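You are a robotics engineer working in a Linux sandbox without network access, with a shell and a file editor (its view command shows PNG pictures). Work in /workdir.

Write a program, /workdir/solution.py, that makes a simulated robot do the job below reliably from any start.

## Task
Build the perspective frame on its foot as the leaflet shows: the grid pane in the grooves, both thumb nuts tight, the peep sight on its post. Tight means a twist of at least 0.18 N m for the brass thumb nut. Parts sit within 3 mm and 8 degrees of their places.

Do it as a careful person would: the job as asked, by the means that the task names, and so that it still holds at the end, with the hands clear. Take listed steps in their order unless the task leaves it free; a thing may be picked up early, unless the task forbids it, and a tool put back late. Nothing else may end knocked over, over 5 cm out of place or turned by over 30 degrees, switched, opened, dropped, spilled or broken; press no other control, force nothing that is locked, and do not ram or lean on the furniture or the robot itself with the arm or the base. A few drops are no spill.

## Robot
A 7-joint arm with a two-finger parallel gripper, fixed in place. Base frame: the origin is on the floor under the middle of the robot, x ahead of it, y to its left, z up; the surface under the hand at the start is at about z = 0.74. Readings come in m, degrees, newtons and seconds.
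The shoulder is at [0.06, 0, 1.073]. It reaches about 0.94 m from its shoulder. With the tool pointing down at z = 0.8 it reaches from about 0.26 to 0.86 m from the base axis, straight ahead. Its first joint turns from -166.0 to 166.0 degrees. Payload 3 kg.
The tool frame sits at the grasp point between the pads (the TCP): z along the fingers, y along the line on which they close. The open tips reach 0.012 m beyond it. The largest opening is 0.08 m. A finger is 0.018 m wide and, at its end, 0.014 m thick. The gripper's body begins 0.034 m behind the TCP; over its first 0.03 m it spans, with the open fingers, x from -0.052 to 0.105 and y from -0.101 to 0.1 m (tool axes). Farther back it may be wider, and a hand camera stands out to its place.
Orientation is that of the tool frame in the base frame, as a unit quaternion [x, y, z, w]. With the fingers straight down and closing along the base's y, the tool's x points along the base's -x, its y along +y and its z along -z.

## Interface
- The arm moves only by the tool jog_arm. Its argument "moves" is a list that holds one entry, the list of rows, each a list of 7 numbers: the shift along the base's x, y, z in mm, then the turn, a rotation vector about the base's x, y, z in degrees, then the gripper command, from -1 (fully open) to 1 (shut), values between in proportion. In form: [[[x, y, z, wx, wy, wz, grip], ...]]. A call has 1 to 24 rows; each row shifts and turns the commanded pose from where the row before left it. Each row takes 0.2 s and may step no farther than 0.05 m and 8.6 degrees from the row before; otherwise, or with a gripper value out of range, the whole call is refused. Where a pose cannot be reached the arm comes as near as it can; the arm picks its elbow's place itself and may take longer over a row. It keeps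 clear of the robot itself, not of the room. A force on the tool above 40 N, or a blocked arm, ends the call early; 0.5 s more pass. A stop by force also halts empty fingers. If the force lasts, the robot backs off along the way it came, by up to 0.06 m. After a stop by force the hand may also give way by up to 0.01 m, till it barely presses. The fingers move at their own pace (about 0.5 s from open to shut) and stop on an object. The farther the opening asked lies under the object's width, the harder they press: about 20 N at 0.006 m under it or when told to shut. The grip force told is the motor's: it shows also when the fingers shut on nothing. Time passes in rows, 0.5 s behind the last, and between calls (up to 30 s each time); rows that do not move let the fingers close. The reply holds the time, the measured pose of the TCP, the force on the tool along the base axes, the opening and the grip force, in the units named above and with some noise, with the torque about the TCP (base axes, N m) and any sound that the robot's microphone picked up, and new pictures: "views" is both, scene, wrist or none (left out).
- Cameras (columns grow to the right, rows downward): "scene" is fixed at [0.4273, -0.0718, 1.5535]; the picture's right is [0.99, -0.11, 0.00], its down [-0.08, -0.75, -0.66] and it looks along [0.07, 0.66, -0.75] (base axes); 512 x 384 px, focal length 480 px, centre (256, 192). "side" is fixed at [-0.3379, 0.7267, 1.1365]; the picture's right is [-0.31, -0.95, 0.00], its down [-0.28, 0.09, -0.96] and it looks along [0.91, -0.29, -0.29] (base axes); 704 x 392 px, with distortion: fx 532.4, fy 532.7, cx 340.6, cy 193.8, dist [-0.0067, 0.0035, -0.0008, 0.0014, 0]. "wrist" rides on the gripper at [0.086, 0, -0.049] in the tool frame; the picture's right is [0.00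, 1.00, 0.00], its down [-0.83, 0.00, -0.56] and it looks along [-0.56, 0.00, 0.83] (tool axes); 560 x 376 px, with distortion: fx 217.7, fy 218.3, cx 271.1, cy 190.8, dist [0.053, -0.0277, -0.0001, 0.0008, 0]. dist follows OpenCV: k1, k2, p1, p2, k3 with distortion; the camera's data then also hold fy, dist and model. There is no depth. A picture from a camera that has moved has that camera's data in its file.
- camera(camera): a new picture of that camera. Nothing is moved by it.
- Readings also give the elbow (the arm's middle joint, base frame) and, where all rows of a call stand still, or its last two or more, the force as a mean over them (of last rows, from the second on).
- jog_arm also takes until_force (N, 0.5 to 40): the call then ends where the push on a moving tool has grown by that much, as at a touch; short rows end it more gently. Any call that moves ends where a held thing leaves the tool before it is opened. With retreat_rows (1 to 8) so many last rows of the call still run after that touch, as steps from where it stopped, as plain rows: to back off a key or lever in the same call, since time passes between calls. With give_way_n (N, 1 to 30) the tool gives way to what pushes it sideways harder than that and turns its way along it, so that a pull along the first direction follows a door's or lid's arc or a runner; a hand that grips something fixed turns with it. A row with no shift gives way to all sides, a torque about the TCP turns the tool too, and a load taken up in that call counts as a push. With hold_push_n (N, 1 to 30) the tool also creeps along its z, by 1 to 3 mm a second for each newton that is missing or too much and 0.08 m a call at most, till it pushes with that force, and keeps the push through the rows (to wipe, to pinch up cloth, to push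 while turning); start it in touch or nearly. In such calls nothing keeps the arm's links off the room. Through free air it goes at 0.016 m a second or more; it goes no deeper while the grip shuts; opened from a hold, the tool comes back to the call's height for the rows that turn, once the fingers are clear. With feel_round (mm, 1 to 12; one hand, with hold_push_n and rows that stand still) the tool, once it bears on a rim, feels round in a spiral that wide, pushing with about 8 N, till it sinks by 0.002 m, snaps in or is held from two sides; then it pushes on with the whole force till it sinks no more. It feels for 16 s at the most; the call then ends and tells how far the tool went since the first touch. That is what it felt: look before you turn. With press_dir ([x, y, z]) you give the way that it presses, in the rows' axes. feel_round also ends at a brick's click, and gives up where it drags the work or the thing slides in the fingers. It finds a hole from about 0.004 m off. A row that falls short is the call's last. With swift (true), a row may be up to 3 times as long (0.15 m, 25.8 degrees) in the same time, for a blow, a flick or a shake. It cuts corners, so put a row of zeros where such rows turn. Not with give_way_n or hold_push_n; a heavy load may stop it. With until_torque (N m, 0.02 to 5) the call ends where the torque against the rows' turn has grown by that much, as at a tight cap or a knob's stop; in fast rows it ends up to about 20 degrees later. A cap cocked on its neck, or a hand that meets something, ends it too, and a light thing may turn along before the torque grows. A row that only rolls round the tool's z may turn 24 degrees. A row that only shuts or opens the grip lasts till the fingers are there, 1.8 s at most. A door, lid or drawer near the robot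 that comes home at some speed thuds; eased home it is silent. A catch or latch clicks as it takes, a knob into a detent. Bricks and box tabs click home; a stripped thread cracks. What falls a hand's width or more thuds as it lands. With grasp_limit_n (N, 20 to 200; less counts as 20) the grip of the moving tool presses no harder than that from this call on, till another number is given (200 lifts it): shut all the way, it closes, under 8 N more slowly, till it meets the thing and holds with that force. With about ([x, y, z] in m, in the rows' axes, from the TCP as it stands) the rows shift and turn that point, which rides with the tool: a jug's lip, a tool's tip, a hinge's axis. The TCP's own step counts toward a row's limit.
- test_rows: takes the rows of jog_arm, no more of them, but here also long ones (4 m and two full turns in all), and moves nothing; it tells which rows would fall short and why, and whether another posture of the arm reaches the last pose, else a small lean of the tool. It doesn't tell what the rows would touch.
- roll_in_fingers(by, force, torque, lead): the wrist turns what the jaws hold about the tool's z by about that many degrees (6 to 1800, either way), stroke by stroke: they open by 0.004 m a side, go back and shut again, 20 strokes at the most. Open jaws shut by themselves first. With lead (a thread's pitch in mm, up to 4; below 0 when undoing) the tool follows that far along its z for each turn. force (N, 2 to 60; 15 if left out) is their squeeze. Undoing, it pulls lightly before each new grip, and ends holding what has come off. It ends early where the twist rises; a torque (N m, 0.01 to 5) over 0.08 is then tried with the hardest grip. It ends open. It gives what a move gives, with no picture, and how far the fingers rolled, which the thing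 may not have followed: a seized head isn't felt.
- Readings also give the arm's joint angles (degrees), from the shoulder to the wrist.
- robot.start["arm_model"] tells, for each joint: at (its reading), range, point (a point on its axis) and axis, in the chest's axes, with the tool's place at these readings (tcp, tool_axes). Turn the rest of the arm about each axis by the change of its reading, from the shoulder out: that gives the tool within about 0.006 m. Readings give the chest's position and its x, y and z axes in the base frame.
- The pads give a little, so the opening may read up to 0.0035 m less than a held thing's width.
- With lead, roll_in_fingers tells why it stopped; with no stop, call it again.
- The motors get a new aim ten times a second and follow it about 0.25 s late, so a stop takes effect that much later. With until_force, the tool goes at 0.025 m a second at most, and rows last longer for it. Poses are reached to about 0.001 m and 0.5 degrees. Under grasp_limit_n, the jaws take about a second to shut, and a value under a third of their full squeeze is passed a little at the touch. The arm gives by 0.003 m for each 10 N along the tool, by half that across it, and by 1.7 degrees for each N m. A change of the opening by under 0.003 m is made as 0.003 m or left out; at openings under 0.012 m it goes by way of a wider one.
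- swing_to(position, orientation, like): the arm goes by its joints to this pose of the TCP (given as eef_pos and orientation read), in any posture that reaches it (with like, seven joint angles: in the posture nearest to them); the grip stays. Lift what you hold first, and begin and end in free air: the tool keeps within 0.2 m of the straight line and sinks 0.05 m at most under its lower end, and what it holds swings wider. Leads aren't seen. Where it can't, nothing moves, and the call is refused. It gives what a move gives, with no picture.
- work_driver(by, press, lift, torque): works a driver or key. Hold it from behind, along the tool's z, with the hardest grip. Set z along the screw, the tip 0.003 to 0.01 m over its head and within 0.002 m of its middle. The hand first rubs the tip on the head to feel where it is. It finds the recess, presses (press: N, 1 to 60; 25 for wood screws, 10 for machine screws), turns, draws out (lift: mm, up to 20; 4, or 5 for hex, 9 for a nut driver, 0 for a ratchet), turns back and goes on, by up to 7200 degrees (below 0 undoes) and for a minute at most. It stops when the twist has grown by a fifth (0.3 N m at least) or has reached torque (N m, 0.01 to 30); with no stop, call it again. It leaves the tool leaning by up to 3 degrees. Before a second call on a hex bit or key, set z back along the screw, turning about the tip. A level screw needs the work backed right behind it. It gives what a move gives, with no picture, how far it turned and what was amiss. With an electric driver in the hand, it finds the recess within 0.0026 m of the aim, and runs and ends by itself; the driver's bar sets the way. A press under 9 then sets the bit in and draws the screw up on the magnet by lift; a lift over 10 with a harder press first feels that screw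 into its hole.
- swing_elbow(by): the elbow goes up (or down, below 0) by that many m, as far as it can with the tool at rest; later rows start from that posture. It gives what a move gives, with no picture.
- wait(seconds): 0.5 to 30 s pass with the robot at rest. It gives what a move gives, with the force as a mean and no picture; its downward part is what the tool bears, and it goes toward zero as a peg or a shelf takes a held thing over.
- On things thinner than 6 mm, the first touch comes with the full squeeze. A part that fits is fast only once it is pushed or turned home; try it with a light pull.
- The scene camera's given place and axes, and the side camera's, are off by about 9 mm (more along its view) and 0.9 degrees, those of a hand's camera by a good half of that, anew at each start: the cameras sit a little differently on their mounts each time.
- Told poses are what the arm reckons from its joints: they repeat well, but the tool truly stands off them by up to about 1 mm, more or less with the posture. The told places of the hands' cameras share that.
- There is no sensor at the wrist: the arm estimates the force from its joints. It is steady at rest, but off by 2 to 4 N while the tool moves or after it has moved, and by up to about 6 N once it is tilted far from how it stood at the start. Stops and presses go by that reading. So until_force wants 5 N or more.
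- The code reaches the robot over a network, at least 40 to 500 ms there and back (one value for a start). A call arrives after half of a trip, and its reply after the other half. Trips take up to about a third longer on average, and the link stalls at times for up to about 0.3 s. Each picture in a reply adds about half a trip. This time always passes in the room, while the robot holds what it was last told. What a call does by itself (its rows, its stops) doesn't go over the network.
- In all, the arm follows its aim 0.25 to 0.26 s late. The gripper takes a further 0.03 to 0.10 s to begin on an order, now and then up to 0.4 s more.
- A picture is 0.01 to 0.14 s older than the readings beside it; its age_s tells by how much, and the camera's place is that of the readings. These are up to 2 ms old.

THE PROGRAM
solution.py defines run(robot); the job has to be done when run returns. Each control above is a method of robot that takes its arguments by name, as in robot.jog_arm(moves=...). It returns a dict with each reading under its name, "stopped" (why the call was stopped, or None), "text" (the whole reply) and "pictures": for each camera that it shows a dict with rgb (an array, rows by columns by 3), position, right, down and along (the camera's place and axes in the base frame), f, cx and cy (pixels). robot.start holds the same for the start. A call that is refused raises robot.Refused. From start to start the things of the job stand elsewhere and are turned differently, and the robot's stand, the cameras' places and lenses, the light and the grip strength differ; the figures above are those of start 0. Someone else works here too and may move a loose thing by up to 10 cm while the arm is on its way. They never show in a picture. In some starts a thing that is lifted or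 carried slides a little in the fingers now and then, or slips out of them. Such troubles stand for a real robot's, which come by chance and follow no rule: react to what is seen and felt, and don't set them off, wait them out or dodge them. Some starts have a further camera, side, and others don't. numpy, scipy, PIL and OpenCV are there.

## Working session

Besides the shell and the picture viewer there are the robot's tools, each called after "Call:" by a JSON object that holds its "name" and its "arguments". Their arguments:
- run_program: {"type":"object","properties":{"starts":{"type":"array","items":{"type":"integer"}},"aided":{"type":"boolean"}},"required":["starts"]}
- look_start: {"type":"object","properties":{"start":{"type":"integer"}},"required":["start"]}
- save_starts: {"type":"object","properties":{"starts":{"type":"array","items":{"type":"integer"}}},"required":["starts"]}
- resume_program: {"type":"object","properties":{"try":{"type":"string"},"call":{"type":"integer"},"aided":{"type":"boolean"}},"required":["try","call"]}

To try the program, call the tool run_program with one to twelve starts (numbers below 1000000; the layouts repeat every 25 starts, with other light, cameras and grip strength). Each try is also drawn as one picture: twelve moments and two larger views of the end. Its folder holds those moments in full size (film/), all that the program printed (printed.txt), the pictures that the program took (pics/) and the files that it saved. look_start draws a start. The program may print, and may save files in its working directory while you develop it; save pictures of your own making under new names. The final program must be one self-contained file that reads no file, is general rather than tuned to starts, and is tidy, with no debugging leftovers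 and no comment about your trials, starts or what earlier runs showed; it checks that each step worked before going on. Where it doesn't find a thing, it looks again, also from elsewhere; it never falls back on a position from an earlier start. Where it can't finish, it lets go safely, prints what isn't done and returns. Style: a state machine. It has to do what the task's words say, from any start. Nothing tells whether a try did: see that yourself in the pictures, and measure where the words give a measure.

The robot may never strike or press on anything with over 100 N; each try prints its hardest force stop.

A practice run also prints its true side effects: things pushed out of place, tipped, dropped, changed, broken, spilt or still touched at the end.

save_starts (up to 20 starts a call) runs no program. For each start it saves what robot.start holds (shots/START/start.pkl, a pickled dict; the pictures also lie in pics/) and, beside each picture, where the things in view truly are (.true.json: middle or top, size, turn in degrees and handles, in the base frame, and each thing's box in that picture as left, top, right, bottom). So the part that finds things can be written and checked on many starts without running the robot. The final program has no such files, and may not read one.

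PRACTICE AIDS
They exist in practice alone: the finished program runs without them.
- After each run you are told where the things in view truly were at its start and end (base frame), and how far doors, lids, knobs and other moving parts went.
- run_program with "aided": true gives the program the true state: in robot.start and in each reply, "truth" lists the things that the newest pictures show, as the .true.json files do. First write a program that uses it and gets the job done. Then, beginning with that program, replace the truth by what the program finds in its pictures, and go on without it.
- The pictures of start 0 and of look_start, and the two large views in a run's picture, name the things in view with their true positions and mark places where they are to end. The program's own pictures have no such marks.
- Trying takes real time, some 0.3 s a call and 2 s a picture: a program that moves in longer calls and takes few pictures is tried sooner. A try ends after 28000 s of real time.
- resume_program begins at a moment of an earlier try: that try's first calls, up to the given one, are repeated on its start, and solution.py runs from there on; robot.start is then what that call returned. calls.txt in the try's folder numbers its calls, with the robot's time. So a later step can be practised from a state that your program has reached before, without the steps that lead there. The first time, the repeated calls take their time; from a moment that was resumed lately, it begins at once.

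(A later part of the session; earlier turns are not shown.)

Call:
{"name": "run_program", "arguments": {"starts": [401,402,403,405,406,410,412,417,419,420,423,424], "aided": true}}

```text
start 401: the program ran to its end; ended at 253 s after 116 calls; force stops 0; side effects: none; picture: runs/035_start401/film.png
truly, at the start (base frame, m): lipped sill middle [0.378, 0.691, 0.761], turned -148.0 degrees; head rail middle [0.162, 0.715, 0.746], turned -135.0 degrees; grooved stile middle [0.249, 0.734, 0.807], turned -45.0 degrees; grooved stile middle [0.32, 0.804, 0.807], turned -45.0 degrees; grid pane middle [0.732, 0.449, 0.81], turned -45.0 degrees; sight post middle [0.64, 0.414, 0.791], turned -45.0 degrees; peep sight middle [0.747, 0.333, 0.774], turned -68.0 degrees; brass thumb nut middle [0.595, 0.323, 0.759], turned 22.0 degrees; brass thumb nut middle [0.664, 0.227, 0.753], turned -24.0 degrees
truly, at the end (base frame, m): lipped sill middle [0.541, 0.597, 0.785], turned 135.0 degrees; head rail middle [0.162, 0.715, 0.746], turned -135.0 degrees; grooved stile middle [0.479, 0.659, 0.843], turned -45.0 degrees; grooved stile middle [0.602, 0.536, 0.843], turned 135.0 degrees; grid pane middle [0.695, 0.423, 0.796], turned -48.0 degrees; sight post middle [0.637, 0.411, 0.792], turned -45.0 degrees; peep sight middle [0.747, 0.333, 0.774], turned -68.0 degrees; brass thumb nut middle [0.595, 0.323, 0.759], turned 22.0 degrees; brass thumb nut middle [0.664, 0.227, 0.752], turned -24.0 degrees; frame foot middle [0.498, 0.555, 0.835], turned -45.0 degrees; frame parts board middle [0.498, 0.555, 0.757], turned -45.0 degrees; perspective frame leaflet middle [0.675, 0.76, 0.873], turned -45.0 degrees

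start 402: the program ran to its end; ended at 256 s after 116 calls; force stops 0; side effects: none; picture: runs/035_start402/film.png
truly, at the start (base frame, m): lipped sill middle [0.378, 0.675, 0.761], turned 45.0 degrees; head rail middle [0.262, 0.556, 0.754], turned 141.0 degrees; grooved stile middle [0.249, 0.734, 0.807], turned -45.0 degrees; grooved stile middle [0.32, 0.804, 0.807], turned -45.0 degrees; grid pane middle [0.732, 0.449, 0.81], turned -45.0 degrees; sight post middle [0.64, 0.414, 0.791], turned -45.0 degrees; peep sight middle [0.549, 0.243, 0.746], turned -67.0 degrees; brass thumb nut middle [0.537, 0.341, 0.759], turned -127.0 degrees; brass thumb nut middle [0.721, 0.4, 0.759], turned -120.0 degrees; frame foot middle [0.499, 0.555, 0.835], turned -45.0 degrees; frame parts board middle [0.499, 0.555, 0.757], turned -45.0 degrees
truly, at the end (base frame, m): lipped sill middle [0.541, 0.597, 0.785], turned -45.0 degrees; head rail middle [0.262, 0.556, 0.754], turned 141.0 degrees; grooved stile middle [0.479, 0.66, 0.843], turned -45.0 degrees; grooved stile middle [0.602, 0.536, 0.843], turned 135.0 degrees; grid pane middle [0.732, 0.45, 0.81], turned -45.0 degrees; sight post middle [0.64, 0.414, 0.791], turned -45.0 degrees; peep sight middle [0.549, 0.243, 0.746], turned -67.0 degrees; brass thumb nut middle [0.537, 0.341, 0.759], turned -127.0 degrees; brass thumb nut middle [0.721, 0.4, 0.759], turned -120.0 degrees; frame foot middle [0.499, 0.555, 0.835], turned -45.0 degrees; frame parts board middle [0.499, 0.555, 0.757], turned -45.0 degrees; perspective frame leaflet middle [0.719, 0.72, 0.873], turned -46.0 degrees

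start 403: the program ran to its end; ended at 260 s after 119 calls; force stops 0; side effects: none; picture: runs/035_start403/film.png
truly, at the start (base frame, m): lipped sill middle [0.449, 0.605, 0.761], turned 45.0 degrees; head rail middle [0.403, 0.651, 0.758], turned 45.0 degrees; grooved stile middle [0.32, 0.663, 0.807], turned -45.0 degrees; grooved stile middle [0.391, 0.734, 0.807], turned -45.0 degrees; grid pane middle [0.803, 0.378, 0.81], turned -45.0 degrees; sight post middle [0.711, 0.343, 0.791], turned -45.0 degrees; peep sight middle [0.551, 0.303, 0.774], turned -32.0 degrees; brass thumb nut middle [0.746, 0.167, 0.75], turned -168.0 degrees; brass thumb nut middle [0.635, 0.305, 0.759], turned -47.0 degrees
truly, at the end (base frame, m): lipped sill middle [0.612, 0.527, 0.785], turned -45.0 degrees; head rail middle [0.403, 0.651, 0.758], turned 45.0 degrees; grooved stile middle [0.55, 0.589, 0.843], turned -45.0 degrees; grooved stile middle [0.674, 0.466, 0.843], turned 133.0 degrees; grid pane middle [0.731, 0.392, 0.799], turned -50.0 degrees; sight post middle [0.708, 0.342, 0.792], turned -45.0 degrees; peep sight middle [0.551, 0.303, 0.774], turned -32.0 degrees; brass thumb nut middle [0.746, 0.167, 0.75], turned -168.0 degrees; brass thumb nut middle [0.635, 0.305, 0.759], turned -47.0 degrees; frame foot middle [0.569, 0.484, 0.835], turned -45.0 degrees; frame parts board middle [0.569, 0.484, 0.757], turned -45.0 degrees; perspective frame leaflet middle [0.77, 0.67, 0.873], turned -45.0 degrees

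start 405: the program ran to its end; ended at 490 s after 249 calls; force stops 0; side effects: none; picture: runs/035_start405/film.png
truly, at the start (base frame, m): lipped sill middle [0.378, 0.675, 0.761], turned 45.0 degrees; head rail middle [0.253, 0.562, 0.749], turned 135.0 degrees; grooved stile middle [0.249, 0.734, 0.807], turned -45.0 degrees; grooved stile middle [0.32, 0.804, 0.807], turned -45.0 degrees; grid pane middle [0.732, 0.449, 0.81], turned -45.0 degrees; sight post middle [0.64, 0.414, 0.791], turned -45.0 degrees; peep sight middle [0.605, 0.288, 0.774], turned -112.0 degrees; brass thumb nut middle [0.483, 0.368, 0.759], turned 37.0 degrees; brass thumb nut middle [0.667, 0.231, 0.753], turned -77.0 degrees
truly, at the end (base frame, m): lipped sill middle [0.541, 0.598, 0.785], turned -45.0 degrees; head rail middle [0.253, 0.562, 0.749], turned 135.0 degrees; grooved stile middle [0.479, 0.66, 0.843], turned -45.0 degrees; grooved stile middle [0.603, 0.536, 0.843], turned 135.0 degrees; grid pane middle [0.729, 0.452, 0.818], turned -45.0 degrees; sight post middle [0.64, 0.414, 0.791], turned -45.0 degrees; peep sight middle [0.605, 0.288, 0.774], turned -112.0 degrees; brass thumb nut middle [0.483, 0.368, 0.759], turned 37.0 degrees; brass thumb nut middle [0.667, 0.231, 0.752], turned -76.0 degrees; frame foot middle [0.498, 0.555, 0.835], turned -45.0 degrees; frame parts board middle [0.499, 0.555, 0.757], turned -45.0 degrees; perspective frame leaflet middle [0.686, 0.742, 0.873], turned -45.0 degrees

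start 406: the program ran to its end; ended at 300 s after 119 calls; force stops 0; side effects: none; picture: runs/035_start406/film.png
truly, at the start (base frame, m): lipped sill middle [0.449, 0.605, 0.761], turned 45.0 degrees; head rail middle [0.403, 0.651, 0.758], turned 45.0 degrees; grooved stile middle [0.32, 0.663, 0.807], turned -45.0 degrees; grooved stile middle [0.391, 0.734, 0.807], turned -45.0 degrees; grid pane middle [0.803, 0.378, 0.81], turned -45.0 degrees; sight post middle [0.711, 0.343, 0.791], turned -45.0 degrees; peep sight middle [0.738, 0.192, 0.774], turned -85.0 degrees; brass thumb nut middle [0.763, 0.235, 0.759], turned -175.0 degrees; brass thumb nut middle [0.55, 0.318, 0.759], turned -22.0 degrees; frame foot middle [0.569, 0.484, 0.835], turned -45.0 degrees; frame parts board middle [0.569, 0.484, 0.757], turned -45.0 degrees
truly, at the end (base frame, m): lipped sill middle [0.612, 0.527, 0.785], turned -45.0 degrees; head rail middle [0.403, 0.651, 0.758], turned 45.0 degrees; grooved stile middle [0.55, 0.589, 0.843], turned -45.0 degrees; grooved stile middle [0.674, 0.465, 0.843], turned 133.0 degrees; grid pane middle [0.707, 0.272, 0.763], turned 20.0 degrees; sight post middle [0.711, 0.343, 0.791], turned -45.0 degrees; peep sight middle [0.738, 0.192, 0.774], turned -85.0 degrees; brass thumb nut middle [0.769, 0.224, 0.759], turned 174.0 degrees; brass thumb nut middle [0.55, 0.318, 0.759], turned -22.0 degrees; frame foot middle [0.569, 0.484, 0.835], turned -45.0 degrees; frame parts board middle [0.569, 0.484, 0.757], turned -45.0 degrees; perspective frame leaflet middle [0.749, 0.684, 0.873], turned -45.0 degrees

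start 410: the program ran to its end; ended at 435 s after 206 calls; force stops 0; side effects: none; picture: runs/035_start410/film.png
truly, at the start (base frame, m): lipped sill middle [0.52, 0.534, 0.761], turned 45.0 degrees; head rail middle [0.474, 0.58, 0.758], turned 45.0 degrees; grooved stile middle [0.391, 0.592, 0.807], turned -45.0 degrees; grooved stile middle [0.461, 0.663, 0.807], turned -45.0 degrees; grid pane middle [0.873, 0.308, 0.81], turned -45.0 degrees; sight post middle [0.781, 0.272, 0.791], turned -45.0 degrees; peep sight middle [0.668, 0.194, 0.774], turned -63.0 degrees; brass thumb nut middle [0.836, 0.113, 0.749], turned 66.0 degrees; brass thumb nut middle [0.732, 0.218, 0.759], turned 56.0 degrees
truly, at the end (base frame, m): lipped sill middle [0.682, 0.456, 0.785], turned -45.0 degrees; head rail middle [0.474, 0.58, 0.758], turned 45.0 degrees; grooved stile middle [0.62, 0.518, 0.843], turned -45.0 degrees; grooved stile middle [0.744, 0.394, 0.843], turned 135.0 degrees; grid pane middle [0.867, 0.29, 0.771], turned -43.0 degrees; sight post middle [0.781, 0.272, 0.791], turned -45.0 degrees; peep sight middle [0.667, 0.194, 0.774], turned -63.0 degrees; brass thumb nut middle [0.836, 0.113, 0.749], turned 67.0 degrees; brass thumb nut middle [0.732, 0.218, 0.759], turned 56.0 degrees; frame foot middle [0.64, 0.414, 0.835], turned -45.0 degrees; frame parts board middle [0.64, 0.414, 0.757], turned -45.0 degrees; perspective frame leaflet middle [0.827, 0.601, 0.873], turned -45.0 degrees

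start 412: the program ran to its end; ended at 682 s after 328 calls; force stops 0; side effects: none; picture: runs/035_start412/film.png
truly, at the start (base frame, m): lipped sill middle [0.449, 0.605, 0.761], turned 45.0 degrees; head rail middle [0.315, 0.557, 0.758], turned 43.0 degrees; grooved stile middle [0.32, 0.663, 0.807], turned -45.0 degrees; grooved stile middle [0.391, 0.734, 0.807], turned -45.0 degrees; grid pane middle [0.803, 0.378, 0.81], turned -45.0 degrees; sight post middle [0.711, 0.343, 0.791], turned -45.0 degrees; peep sight middle [0.563, 0.23, 0.746], turned -46.0 degrees; brass thumb nut middle [0.555, 0.322, 0.759], turned 59.0 degrees; brass thumb nut middle [0.628, 0.193, 0.75], turned 169.0 degrees
truly, at the end (base frame, m): lipped sill middle [0.612, 0.527, 0.785], turned 135.0 degrees; head rail middle [0.315, 0.557, 0.758], turned 43.0 degrees; grooved stile middle [0.55, 0.588, 0.843], turned -45.0 degrees; grooved stile middle [0.673, 0.465, 0.843], turned 135.0 degrees; grid pane middle [0.742, 0.399, 0.785], turned -52.0 degrees; sight post middle [0.709, 0.342, 0.792], turned -45.0 degrees; peep sight middle [0.563, 0.23, 0.746], turned -46.0 degrees; brass thumb nut middle [0.555, 0.322, 0.759], turned 59.0 degrees; brass thumb nut middle [0.627, 0.193, 0.75], turned 169.0 degrees; frame foot middle [0.569, 0.484, 0.835], turned -45.0 degrees; frame parts board middle [0.569, 0.484, 0.757], turned -45.0 degrees; perspective frame leaflet middle [0.768, 0.676, 0.873], turned -45.0 degrees

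start 417: the program ran to its end; ended at 322 s after 132 calls; force stops 0; side effects: none; picture: runs/035_start417/film.png
truly, at the start (base frame, m): lipped sill middle [0.52, 0.534, 0.761], turned 45.0 degrees; head rail middle [0.474, 0.58, 0.758], turned 45.0 degrees; grooved stile middle [0.391, 0.592, 0.807], turned -45.0 degrees; grooved stile middle [0.461, 0.663, 0.807], turned -45.0 degrees; grid pane middle [0.873, 0.308, 0.81], turned -45.0 degrees; sight post middle [0.781, 0.272, 0.791], turned -45.0 degrees; peep sight middle [0.819, 0.188, 0.774], turned 30.0 degrees; brass thumb nut middle [0.781, 0.218, 0.759], turned 81.0 degrees; brass thumb nut middle [0.704, 0.239, 0.759], turned -5.0 degrees
truly, at the end (base frame, m): lipped sill middle [0.683, 0.456, 0.785], turned -45.0 degrees; head rail middle [0.474, 0.58, 0.758], turned 45.0 degrees; grooved stile middle [0.621, 0.518, 0.843], turned -45.0 degrees; grooved stile middle [0.744, 0.394, 0.843], turned 135.0 degrees; grid pane middle [0.808, 0.383, 0.829], turned -46.0 degrees; sight post middle [0.781, 0.272, 0.791], turned -45.0 degrees; peep sight middle [0.819, 0.188, 0.774], turned 30.0 degrees; brass thumb nut middle [0.781, 0.219, 0.759], turned 81.0 degrees; brass thumb nut middle [0.704, 0.239, 0.759], turned -5.0 degrees; frame foot middle [0.64, 0.414, 0.835], turned -45.0 degrees; frame parts board middle [0.64, 0.414, 0.757], turned -45.0 degrees; perspective frame leaflet middle [0.827, 0.601, 0.873], turned -45.0 degrees

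start 419: the program ran to its end; ended at 250 s after 118 calls; force stops 0; side effects: none; picture: runs/035_start419/film.png
truly, at the start (base frame, m): lipped sill middle [0.414, 0.64, 0.761], turned 45.0 degrees; head rail middle [0.368, 0.686, 0.758], turned 45.0 degrees; grooved stile middle [0.285, 0.698, 0.807], turned -45.0 degrees; grooved stile middle [0.355, 0.769, 0.807], turned -45.0 degrees; grid pane middle [0.767, 0.414, 0.81], turned -45.0 degrees; sight post middle [0.675, 0.378, 0.791], turned -45.0 degrees; peep sight middle [0.506, 0.33, 0.774], turned -125.0 degrees; brass thumb nut middle [0.774, 0.349, 0.759], turned 40.0 degrees; brass thumb nut middle [0.721, 0.241, 0.759], turned 138.0 degrees
truly, at the end (base frame, m): lipped sill middle [0.577, 0.562, 0.785], turned -45.0 degrees; head rail middle [0.368, 0.686, 0.758], turned 45.0 degrees; grooved stile middle [0.514, 0.624, 0.843], turned -45.0 degrees; grooved stile middle [0.638, 0.501, 0.843], turned 135.0 degrees; grid pane middle [0.65, 0.387, 0.775], turned 40.0 degrees; sight post middle [0.712, 0.365, 0.761], turned 169.0 degrees; peep sight middle [0.506, 0.329, 0.774], turned -125.0 degrees; brass thumb nut middle [0.774, 0.349, 0.759], turned 41.0 degrees; brass thumb nut middle [0.721, 0.241, 0.759], turned 138.0 degrees; frame foot middle [0.534, 0.52, 0.835], turned -45.0 degrees; frame parts board middle [0.534, 0.52, 0.757], turned -45.0 degrees; perspective frame leaflet middle [0.721, 0.707, 0.873], turned -45.0 degrees

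start 420: the program ran to its end; ended at 268 s after 128 calls; force stops 0; side effects: none; picture: runs/035_start420/film.png
truly, at the start (base frame, m): lipped sill middle [0.414, 0.64, 0.761], turned 45.0 degrees; head rail middle [0.361, 0.706, 0.758], turned -132.0 degrees; grooved stile middle [0.285, 0.698, 0.807], turned -45.0 degrees; grooved stile middle [0.355, 0.769, 0.807], turned -45.0 degrees; grid pane middle [0.767, 0.414, 0.81], turned -45.0 degrees; sight post middle [0.675, 0.378, 0.791], turned -45.0 degrees; peep sight middle [0.523, 0.327, 0.774], turned 105.0 degrees; brass thumb nut middle [0.67, 0.305, 0.759], turned -172.0 degrees; brass thumb nut middle [0.698, 0.192, 0.753], turned -135.0 degrees
truly, at the end (base frame, m): lipped sill middle [0.577, 0.562, 0.785], turned -45.0 degrees; head rail middle [0.361, 0.706, 0.758], turned -132.0 degrees; grooved stile middle [0.514, 0.624, 0.843], turned -45.0 degrees; grooved stile middle [0.638, 0.5, 0.843], turned 135.0 degrees; grid pane middle [0.74, 0.393, 0.771], turned -54.0 degrees; sight post middle [0.675, 0.378, 0.791], turned -47.0 degrees; peep sight middle [0.523, 0.327, 0.774], turned 105.0 degrees; brass thumb nut middle [0.67, 0.305, 0.759], turned -172.0 degrees; brass thumb nut middle [0.698, 0.192, 0.753], turned -135.0 degrees; frame foot middle [0.534, 0.52, 0.835], turned -45.0 degrees; frame parts board middle [0.534, 0.52, 0.757], turned -45.0 degrees; perspective frame leaflet middle [0.721, 0.707, 0.873], turned -45.0 degrees

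start 423: the program ran to its end; ended at 277 s after 122 calls; force stops 0; side effects: none; picture: runs/035_start423/film.png
truly, at the start (base frame, m): lipped sill middle [0.449, 0.605, 0.761], turned 45.0 degrees; head rail middle [0.403, 0.651, 0.758], turned 45.0 degrees; grooved stile middle [0.32, 0.663, 0.807], turned -45.0 degrees; grooved stile middle [0.391, 0.734, 0.807], turned -45.0 degrees; grid pane middle [0.803, 0.378, 0.81], turned -45.0 degrees; sight post middle [0.711, 0.343, 0.791], turned -45.0 degrees; peep sight middle [0.607, 0.301, 0.774], turned -15.0 degrees; brass thumb nut middle [0.831, 0.411, 0.759], turned 80.0 degrees; brass thumb nut middle [0.803, 0.284, 0.759], turned 176.0 degrees
truly, at the end (base frame, m): lipped sill middle [0.612, 0.527, 0.785], turned -45.0 degrees; head rail middle [0.403, 0.651, 0.758], turned 45.0 degrees; grooved stile middle [0.55, 0.589, 0.843], turned -45.0 degrees; grooved stile middle [0.674, 0.465, 0.843], turned 135.0 degrees; grid pane middle [0.773, 0.343, 0.796], turned -45.0 degrees; sight post middle [0.707, 0.34, 0.793], turned -45.0 degrees; peep sight middle [0.607, 0.301, 0.774], turned -15.0 degrees; brass thumb nut middle [0.831, 0.411, 0.759], turned 80.0 degrees; brass thumb nut middle [0.803, 0.284, 0.759], turned 176.0 degrees; frame foot middle [0.569, 0.484, 0.835], turned -45.0 degrees; frame parts board middle [0.569, 0.484, 0.757], turned -45.0 degrees; perspective frame leaflet middle [0.756, 0.672, 0.873], turned -45.0 degrees

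start 424: the program ran to its end; ended at 270 s after 118 calls; force stops 0; side effects: none; picture: runs/035_start424/film.png
truly, at the start (base frame, m): lipped sill middle [0.414, 0.64, 0.761], turned 45.0 degrees; head rail middle [0.395, 0.723, 0.758], turned 42.0 degrees; grooved stile middle [0.285, 0.698, 0.807], turned -45.0 degrees; grooved stile middle [0.355, 0.769, 0.807], turned -45.0 degrees; grid pane middle [0.767, 0.414, 0.81], turned -45.0 degrees; sight post middle [0.675, 0.378, 0.791], turned -45.0 degrees; peep sight middle [0.6, 0.274, 0.774], turned -16.0 degrees; brass thumb nut middle [0.713, 0.276, 0.759], turned 149.0 degrees; brass thumb nut middle [0.684, 0.23, 0.759], turned 26.0 degrees; frame foot middle [0.534, 0.52, 0.835], turned -45.0 degrees; frame parts board middle [0.534, 0.52, 0.757], turned -45.0 degrees
truly, at the end (base frame, m): lipped sill middle [0.576, 0.562, 0.785], turned -45.0 degrees; head rail middle [0.395, 0.723, 0.758], turned 42.0 degrees; grooved stile middle [0.515, 0.624, 0.843], turned -45.0 degrees; grooved stile middle [0.639, 0.5, 0.843], turned 135.0 degrees; grid pane middle [0.726, 0.368, 0.796], turned -53.0 degrees; sight post middle [0.672, 0.376, 0.792], turned -45.0 degrees; peep sight middle [0.6, 0.274, 0.774], turned -15.0 degrees; brass thumb nut middle [0.714, 0.277, 0.759], turned 149.0 degrees; brass thumb nut middle [0.684, 0.23, 0.759], turned 26.0 degrees; frame foot middle [0.534, 0.52, 0.835], turned -45.0 degrees; frame parts board middle [0.534, 0.52, 0.757], turned -45.0 degrees; perspective frame leaflet middle [0.75, 0.691, 0.873], turned -44.0 degrees
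```

```bash
cd /workdir && ls && wc -l src/*.py dbg.py && cat build.sh && grep -n "DEBUG" src/*.py | head -80
```

```text
build.sh
cal.pkl
cal0.pkl
colours.pkl
dbg.py
dims.pkl
dims_old.pkl
e1.py
ed.py
explore_head.py
fix1.py
fix2.py
fix3.py
geo0.py
harness.py
lay.py
mkresume.py
o1.txt
o2.txt
off.py
oracle.pkl
oracle_old.pkl
ov.py
pics
res.sh
runs
rv.py
sh.sh
shots
snapload.py
solution.py
src
src_bak_0940
src_bak_1100
src_bak_2030
src_bak_2100
src_v1
start0
survey.py
t1.py
t10.py
t11.py
t12.py
t13.py
t14.py
t15.py
t16.py
t17.py
t18.py
t19.py
t2.py
t20.py
t21.py
t22.py
t23.py
t3.py
t30.pkl
t30.py
t31.py
t32.py
t33.py
t34.py
t35.py
t4.py
t5.py
t6.py
t7.py
t8.py
t9.py
test_head.py
truth.py
v
vw.py
x1.py
x2.py
   247 src/a_geometry.py
   226 src/b_models.py
   425 src/c_vision.py
   166 src/d_arm.py
   350 src/e_plan.py
   658 src/f_job.py
    71 dbg.py
  2143 total
#!/bin/bash
cd /workdir
cat src/a_geometry.py dbg.py src/[b-z]_*.py > solution.py && python -c "import solution"
src/c_vision.py:212:        DEBUG.curves.append(contrast)  # DEBUG
src/c_vision.py:253:    DEBUG.slips = slips  # DEBUG
src/c_vision.py:300:    DEBUG.merit = best  # DEBUG
src/d_arm.py:115:        DEBUG.reply(self)  # DEBUG
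src/d_arm.py:156:        DEBUG.say('  ROWS instead', self.joints.round(), before.round(), after.round())  # DEBUG
src/e_plan.py:337:                DEBUG.via = parking  # DEBUG
src/f_job.py:83:        state = DEBUG.resume(self) or state  # DEBUG
src/f_job.py:85:            DEBUG.state(self, state)  # DEBUG
src/f_job.py:89:                DEBUG.setback(setback)  # DEBUG
src/f_job.py:93:            if DEBUG.late(): break  # DEBUG
src/f_job.py:179:        DEBUG.err(self, 'lowered')  # DEBUG
src/f_job.py:187:        DEBUG.err(self, 'wiggled')  # DEBUG
src/f_job.py:191:        DEBUG.err(self, 'felt')  # DEBUG
src/f_job.py:197:        DEBUG.picture(self)  # DEBUG
src/f_job.py:202:        DEBUG.calls += 1  # DEBUG
src/f_job.py:253:        DEBUG.say('  guess', kind.name, best and ('%.2f %.2f' % (best.merit, best.support), DEBUG.where(best.place, kind)))  # DEBUG
src/f_job.py:261:        DEBUG.say('  search', part.kind.name, fit and ('%.2f' % fit.merit, DEBUG.where(fit.place, part.kind)))  # DEBUG
src/f_job.py:290:                DEBUG.say('  other %.2f' % other.support, DEBUG.step(offset(tool, other.place @ self.grasp)))  # DEBUG
src/f_job.py:294:        DEBUG.say('  hold %.2f' % steady.support, DEBUG.step(offset(tool, steady.place @ self.grasp)), 'slid %.2f' % slid.support, DEBUG.step(offset(tool, slid.place @ self.grasp)), 'SLID' * bool(moved))  # DEBUG
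src/f_job.py:296:        DEBUG.fit(picture, [(kind.shape, tool @ inverse(self.hold))])  # DEBUG
src/f_job.py:311:        DEBUG.say('  scene steady %.2f best %.2f n%.0f' % (steady.support, slid.support, slid.amount), DEBUG.step(offset(tool, slid.place @ self.hold)))  # DEBUG
src/f_job.py:320:        DEBUG.say('  foot %.2f %.0f' % (fit.support, fit.amount), DEBUG.step(offset(bench.foot @ self.seat.place, fit.place @ self.seat.place)))  # DEBUG
src/f_job.py:321:        DEBUG.fit(picture, [(FOOT, fit.place)])  # DEBUG
src/f_job.py:341:        DEBUG.B = bench.board  # DEBUG
src/f_job.py:342:        DEBUG.say('calibration %.2f' % support, DEBUG.step(offset(CAMERA_MOUNT, self.mount)))  # DEBUG
src/f_job.py:346:        DEBUG.say('scene %.2f' % Fit([scene], FOOT, bench.foot, spread(.1, .1, .01, .01), [], (1.5,)).support)  # DEBUG
src/f_job.py:410:        DEBUG.say('  picking %.1f' % effort, DEBUG.where(tool), 'grasp', grasp[:3, 3] * 1000, width, opening, 'on course' * bool(on_course))  # DEBUG
src/f_job.py:419:        DEBUG.say('  opening %.1f' % (arm.opening * 1000))  # DEBUG
src/f_job.py:443:        DEBUG.say('  refit %.2f %.2f' % (fit.support, close.support), DEBUG.step(offset(part.place, fit.place)), DEBUG.step(offset(fit.place, close.place)))  # DEBUG
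src/f_job.py:444:        DEBUG.fit(picture, [(kind.shape, close.place)])  # DEBUG
src/f_job.py:464:        DEBUG.say('  seating', self.lean, self.release, DEBUG.where(self.aim(0)))  # DEBUG
src/f_job.py:483:        DEBUG.say('  parking', parking is not None, DEBUG.where(tool), DEBUG.where(place, self.part.kind))  # DEBUG
src/f_job.py:494:        DEBUG.say('  standing', DEBUG.where(place), DEBUG.where(place @ self.hold))  # DEBUG
src/f_job.py:507:        DEBUG.say('  along %.2f' % (along * 1000))  # DEBUG
src/f_job.py:509:        DEBUG.fit(picture, [(PANE.shape, picture.tool @ inverse(self.hold))])  # DEBUG
src/f_job.py:515:        DEBUG.err(self, 'over')  # DEBUG
src/f_job.py:558:        DEBUG.err(self, 'over')  # DEBUG
src/f_job.py:560:        DEBUG.err(self, 'first')  # DEBUG
src/f_job.py:562:        DEBUG.err(self, 'pushed')  # DEBUG
src/f_job.py:564:        DEBUG.err(self, 'second')  # DEBUG
src/f_job.py:566:        DEBUG.err(self, 'entered')  # DEBUG
src/f_job.py:592:            DEBUG.say('  rolled', [x[:90] for x in arm.reply["text"].split(chr(10)) if x.startswith(('fingers', 'strokes', 'stopped', 'sound'))], 'off', (DEBUG.B[:3, :3].T @ (arm.pose[:3, 3] - seated) * 1000).round(1), 'op %.1f' % (arm.opening * 1000))  # DEBUG
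src/f_job.py:610:        DEBUG.say('  inspect %.2f %.0f' % (fit.support, fit.amount), DEBUG.step(offset(place, fit.place)))  # DEBUG
src/f_job.py:611:        DEBUG.fit(picture, [(part.kind.shape, fit.place)])  # DEBUG
src/f_job.py:655:    try:  # DEBUG
src/f_job.py:656:        job.run()  # DEBUG
src/f_job.py:657:    finally:  # DEBUG
src/f_job.py:658:        DEBUG.save()  # DEBUG
```

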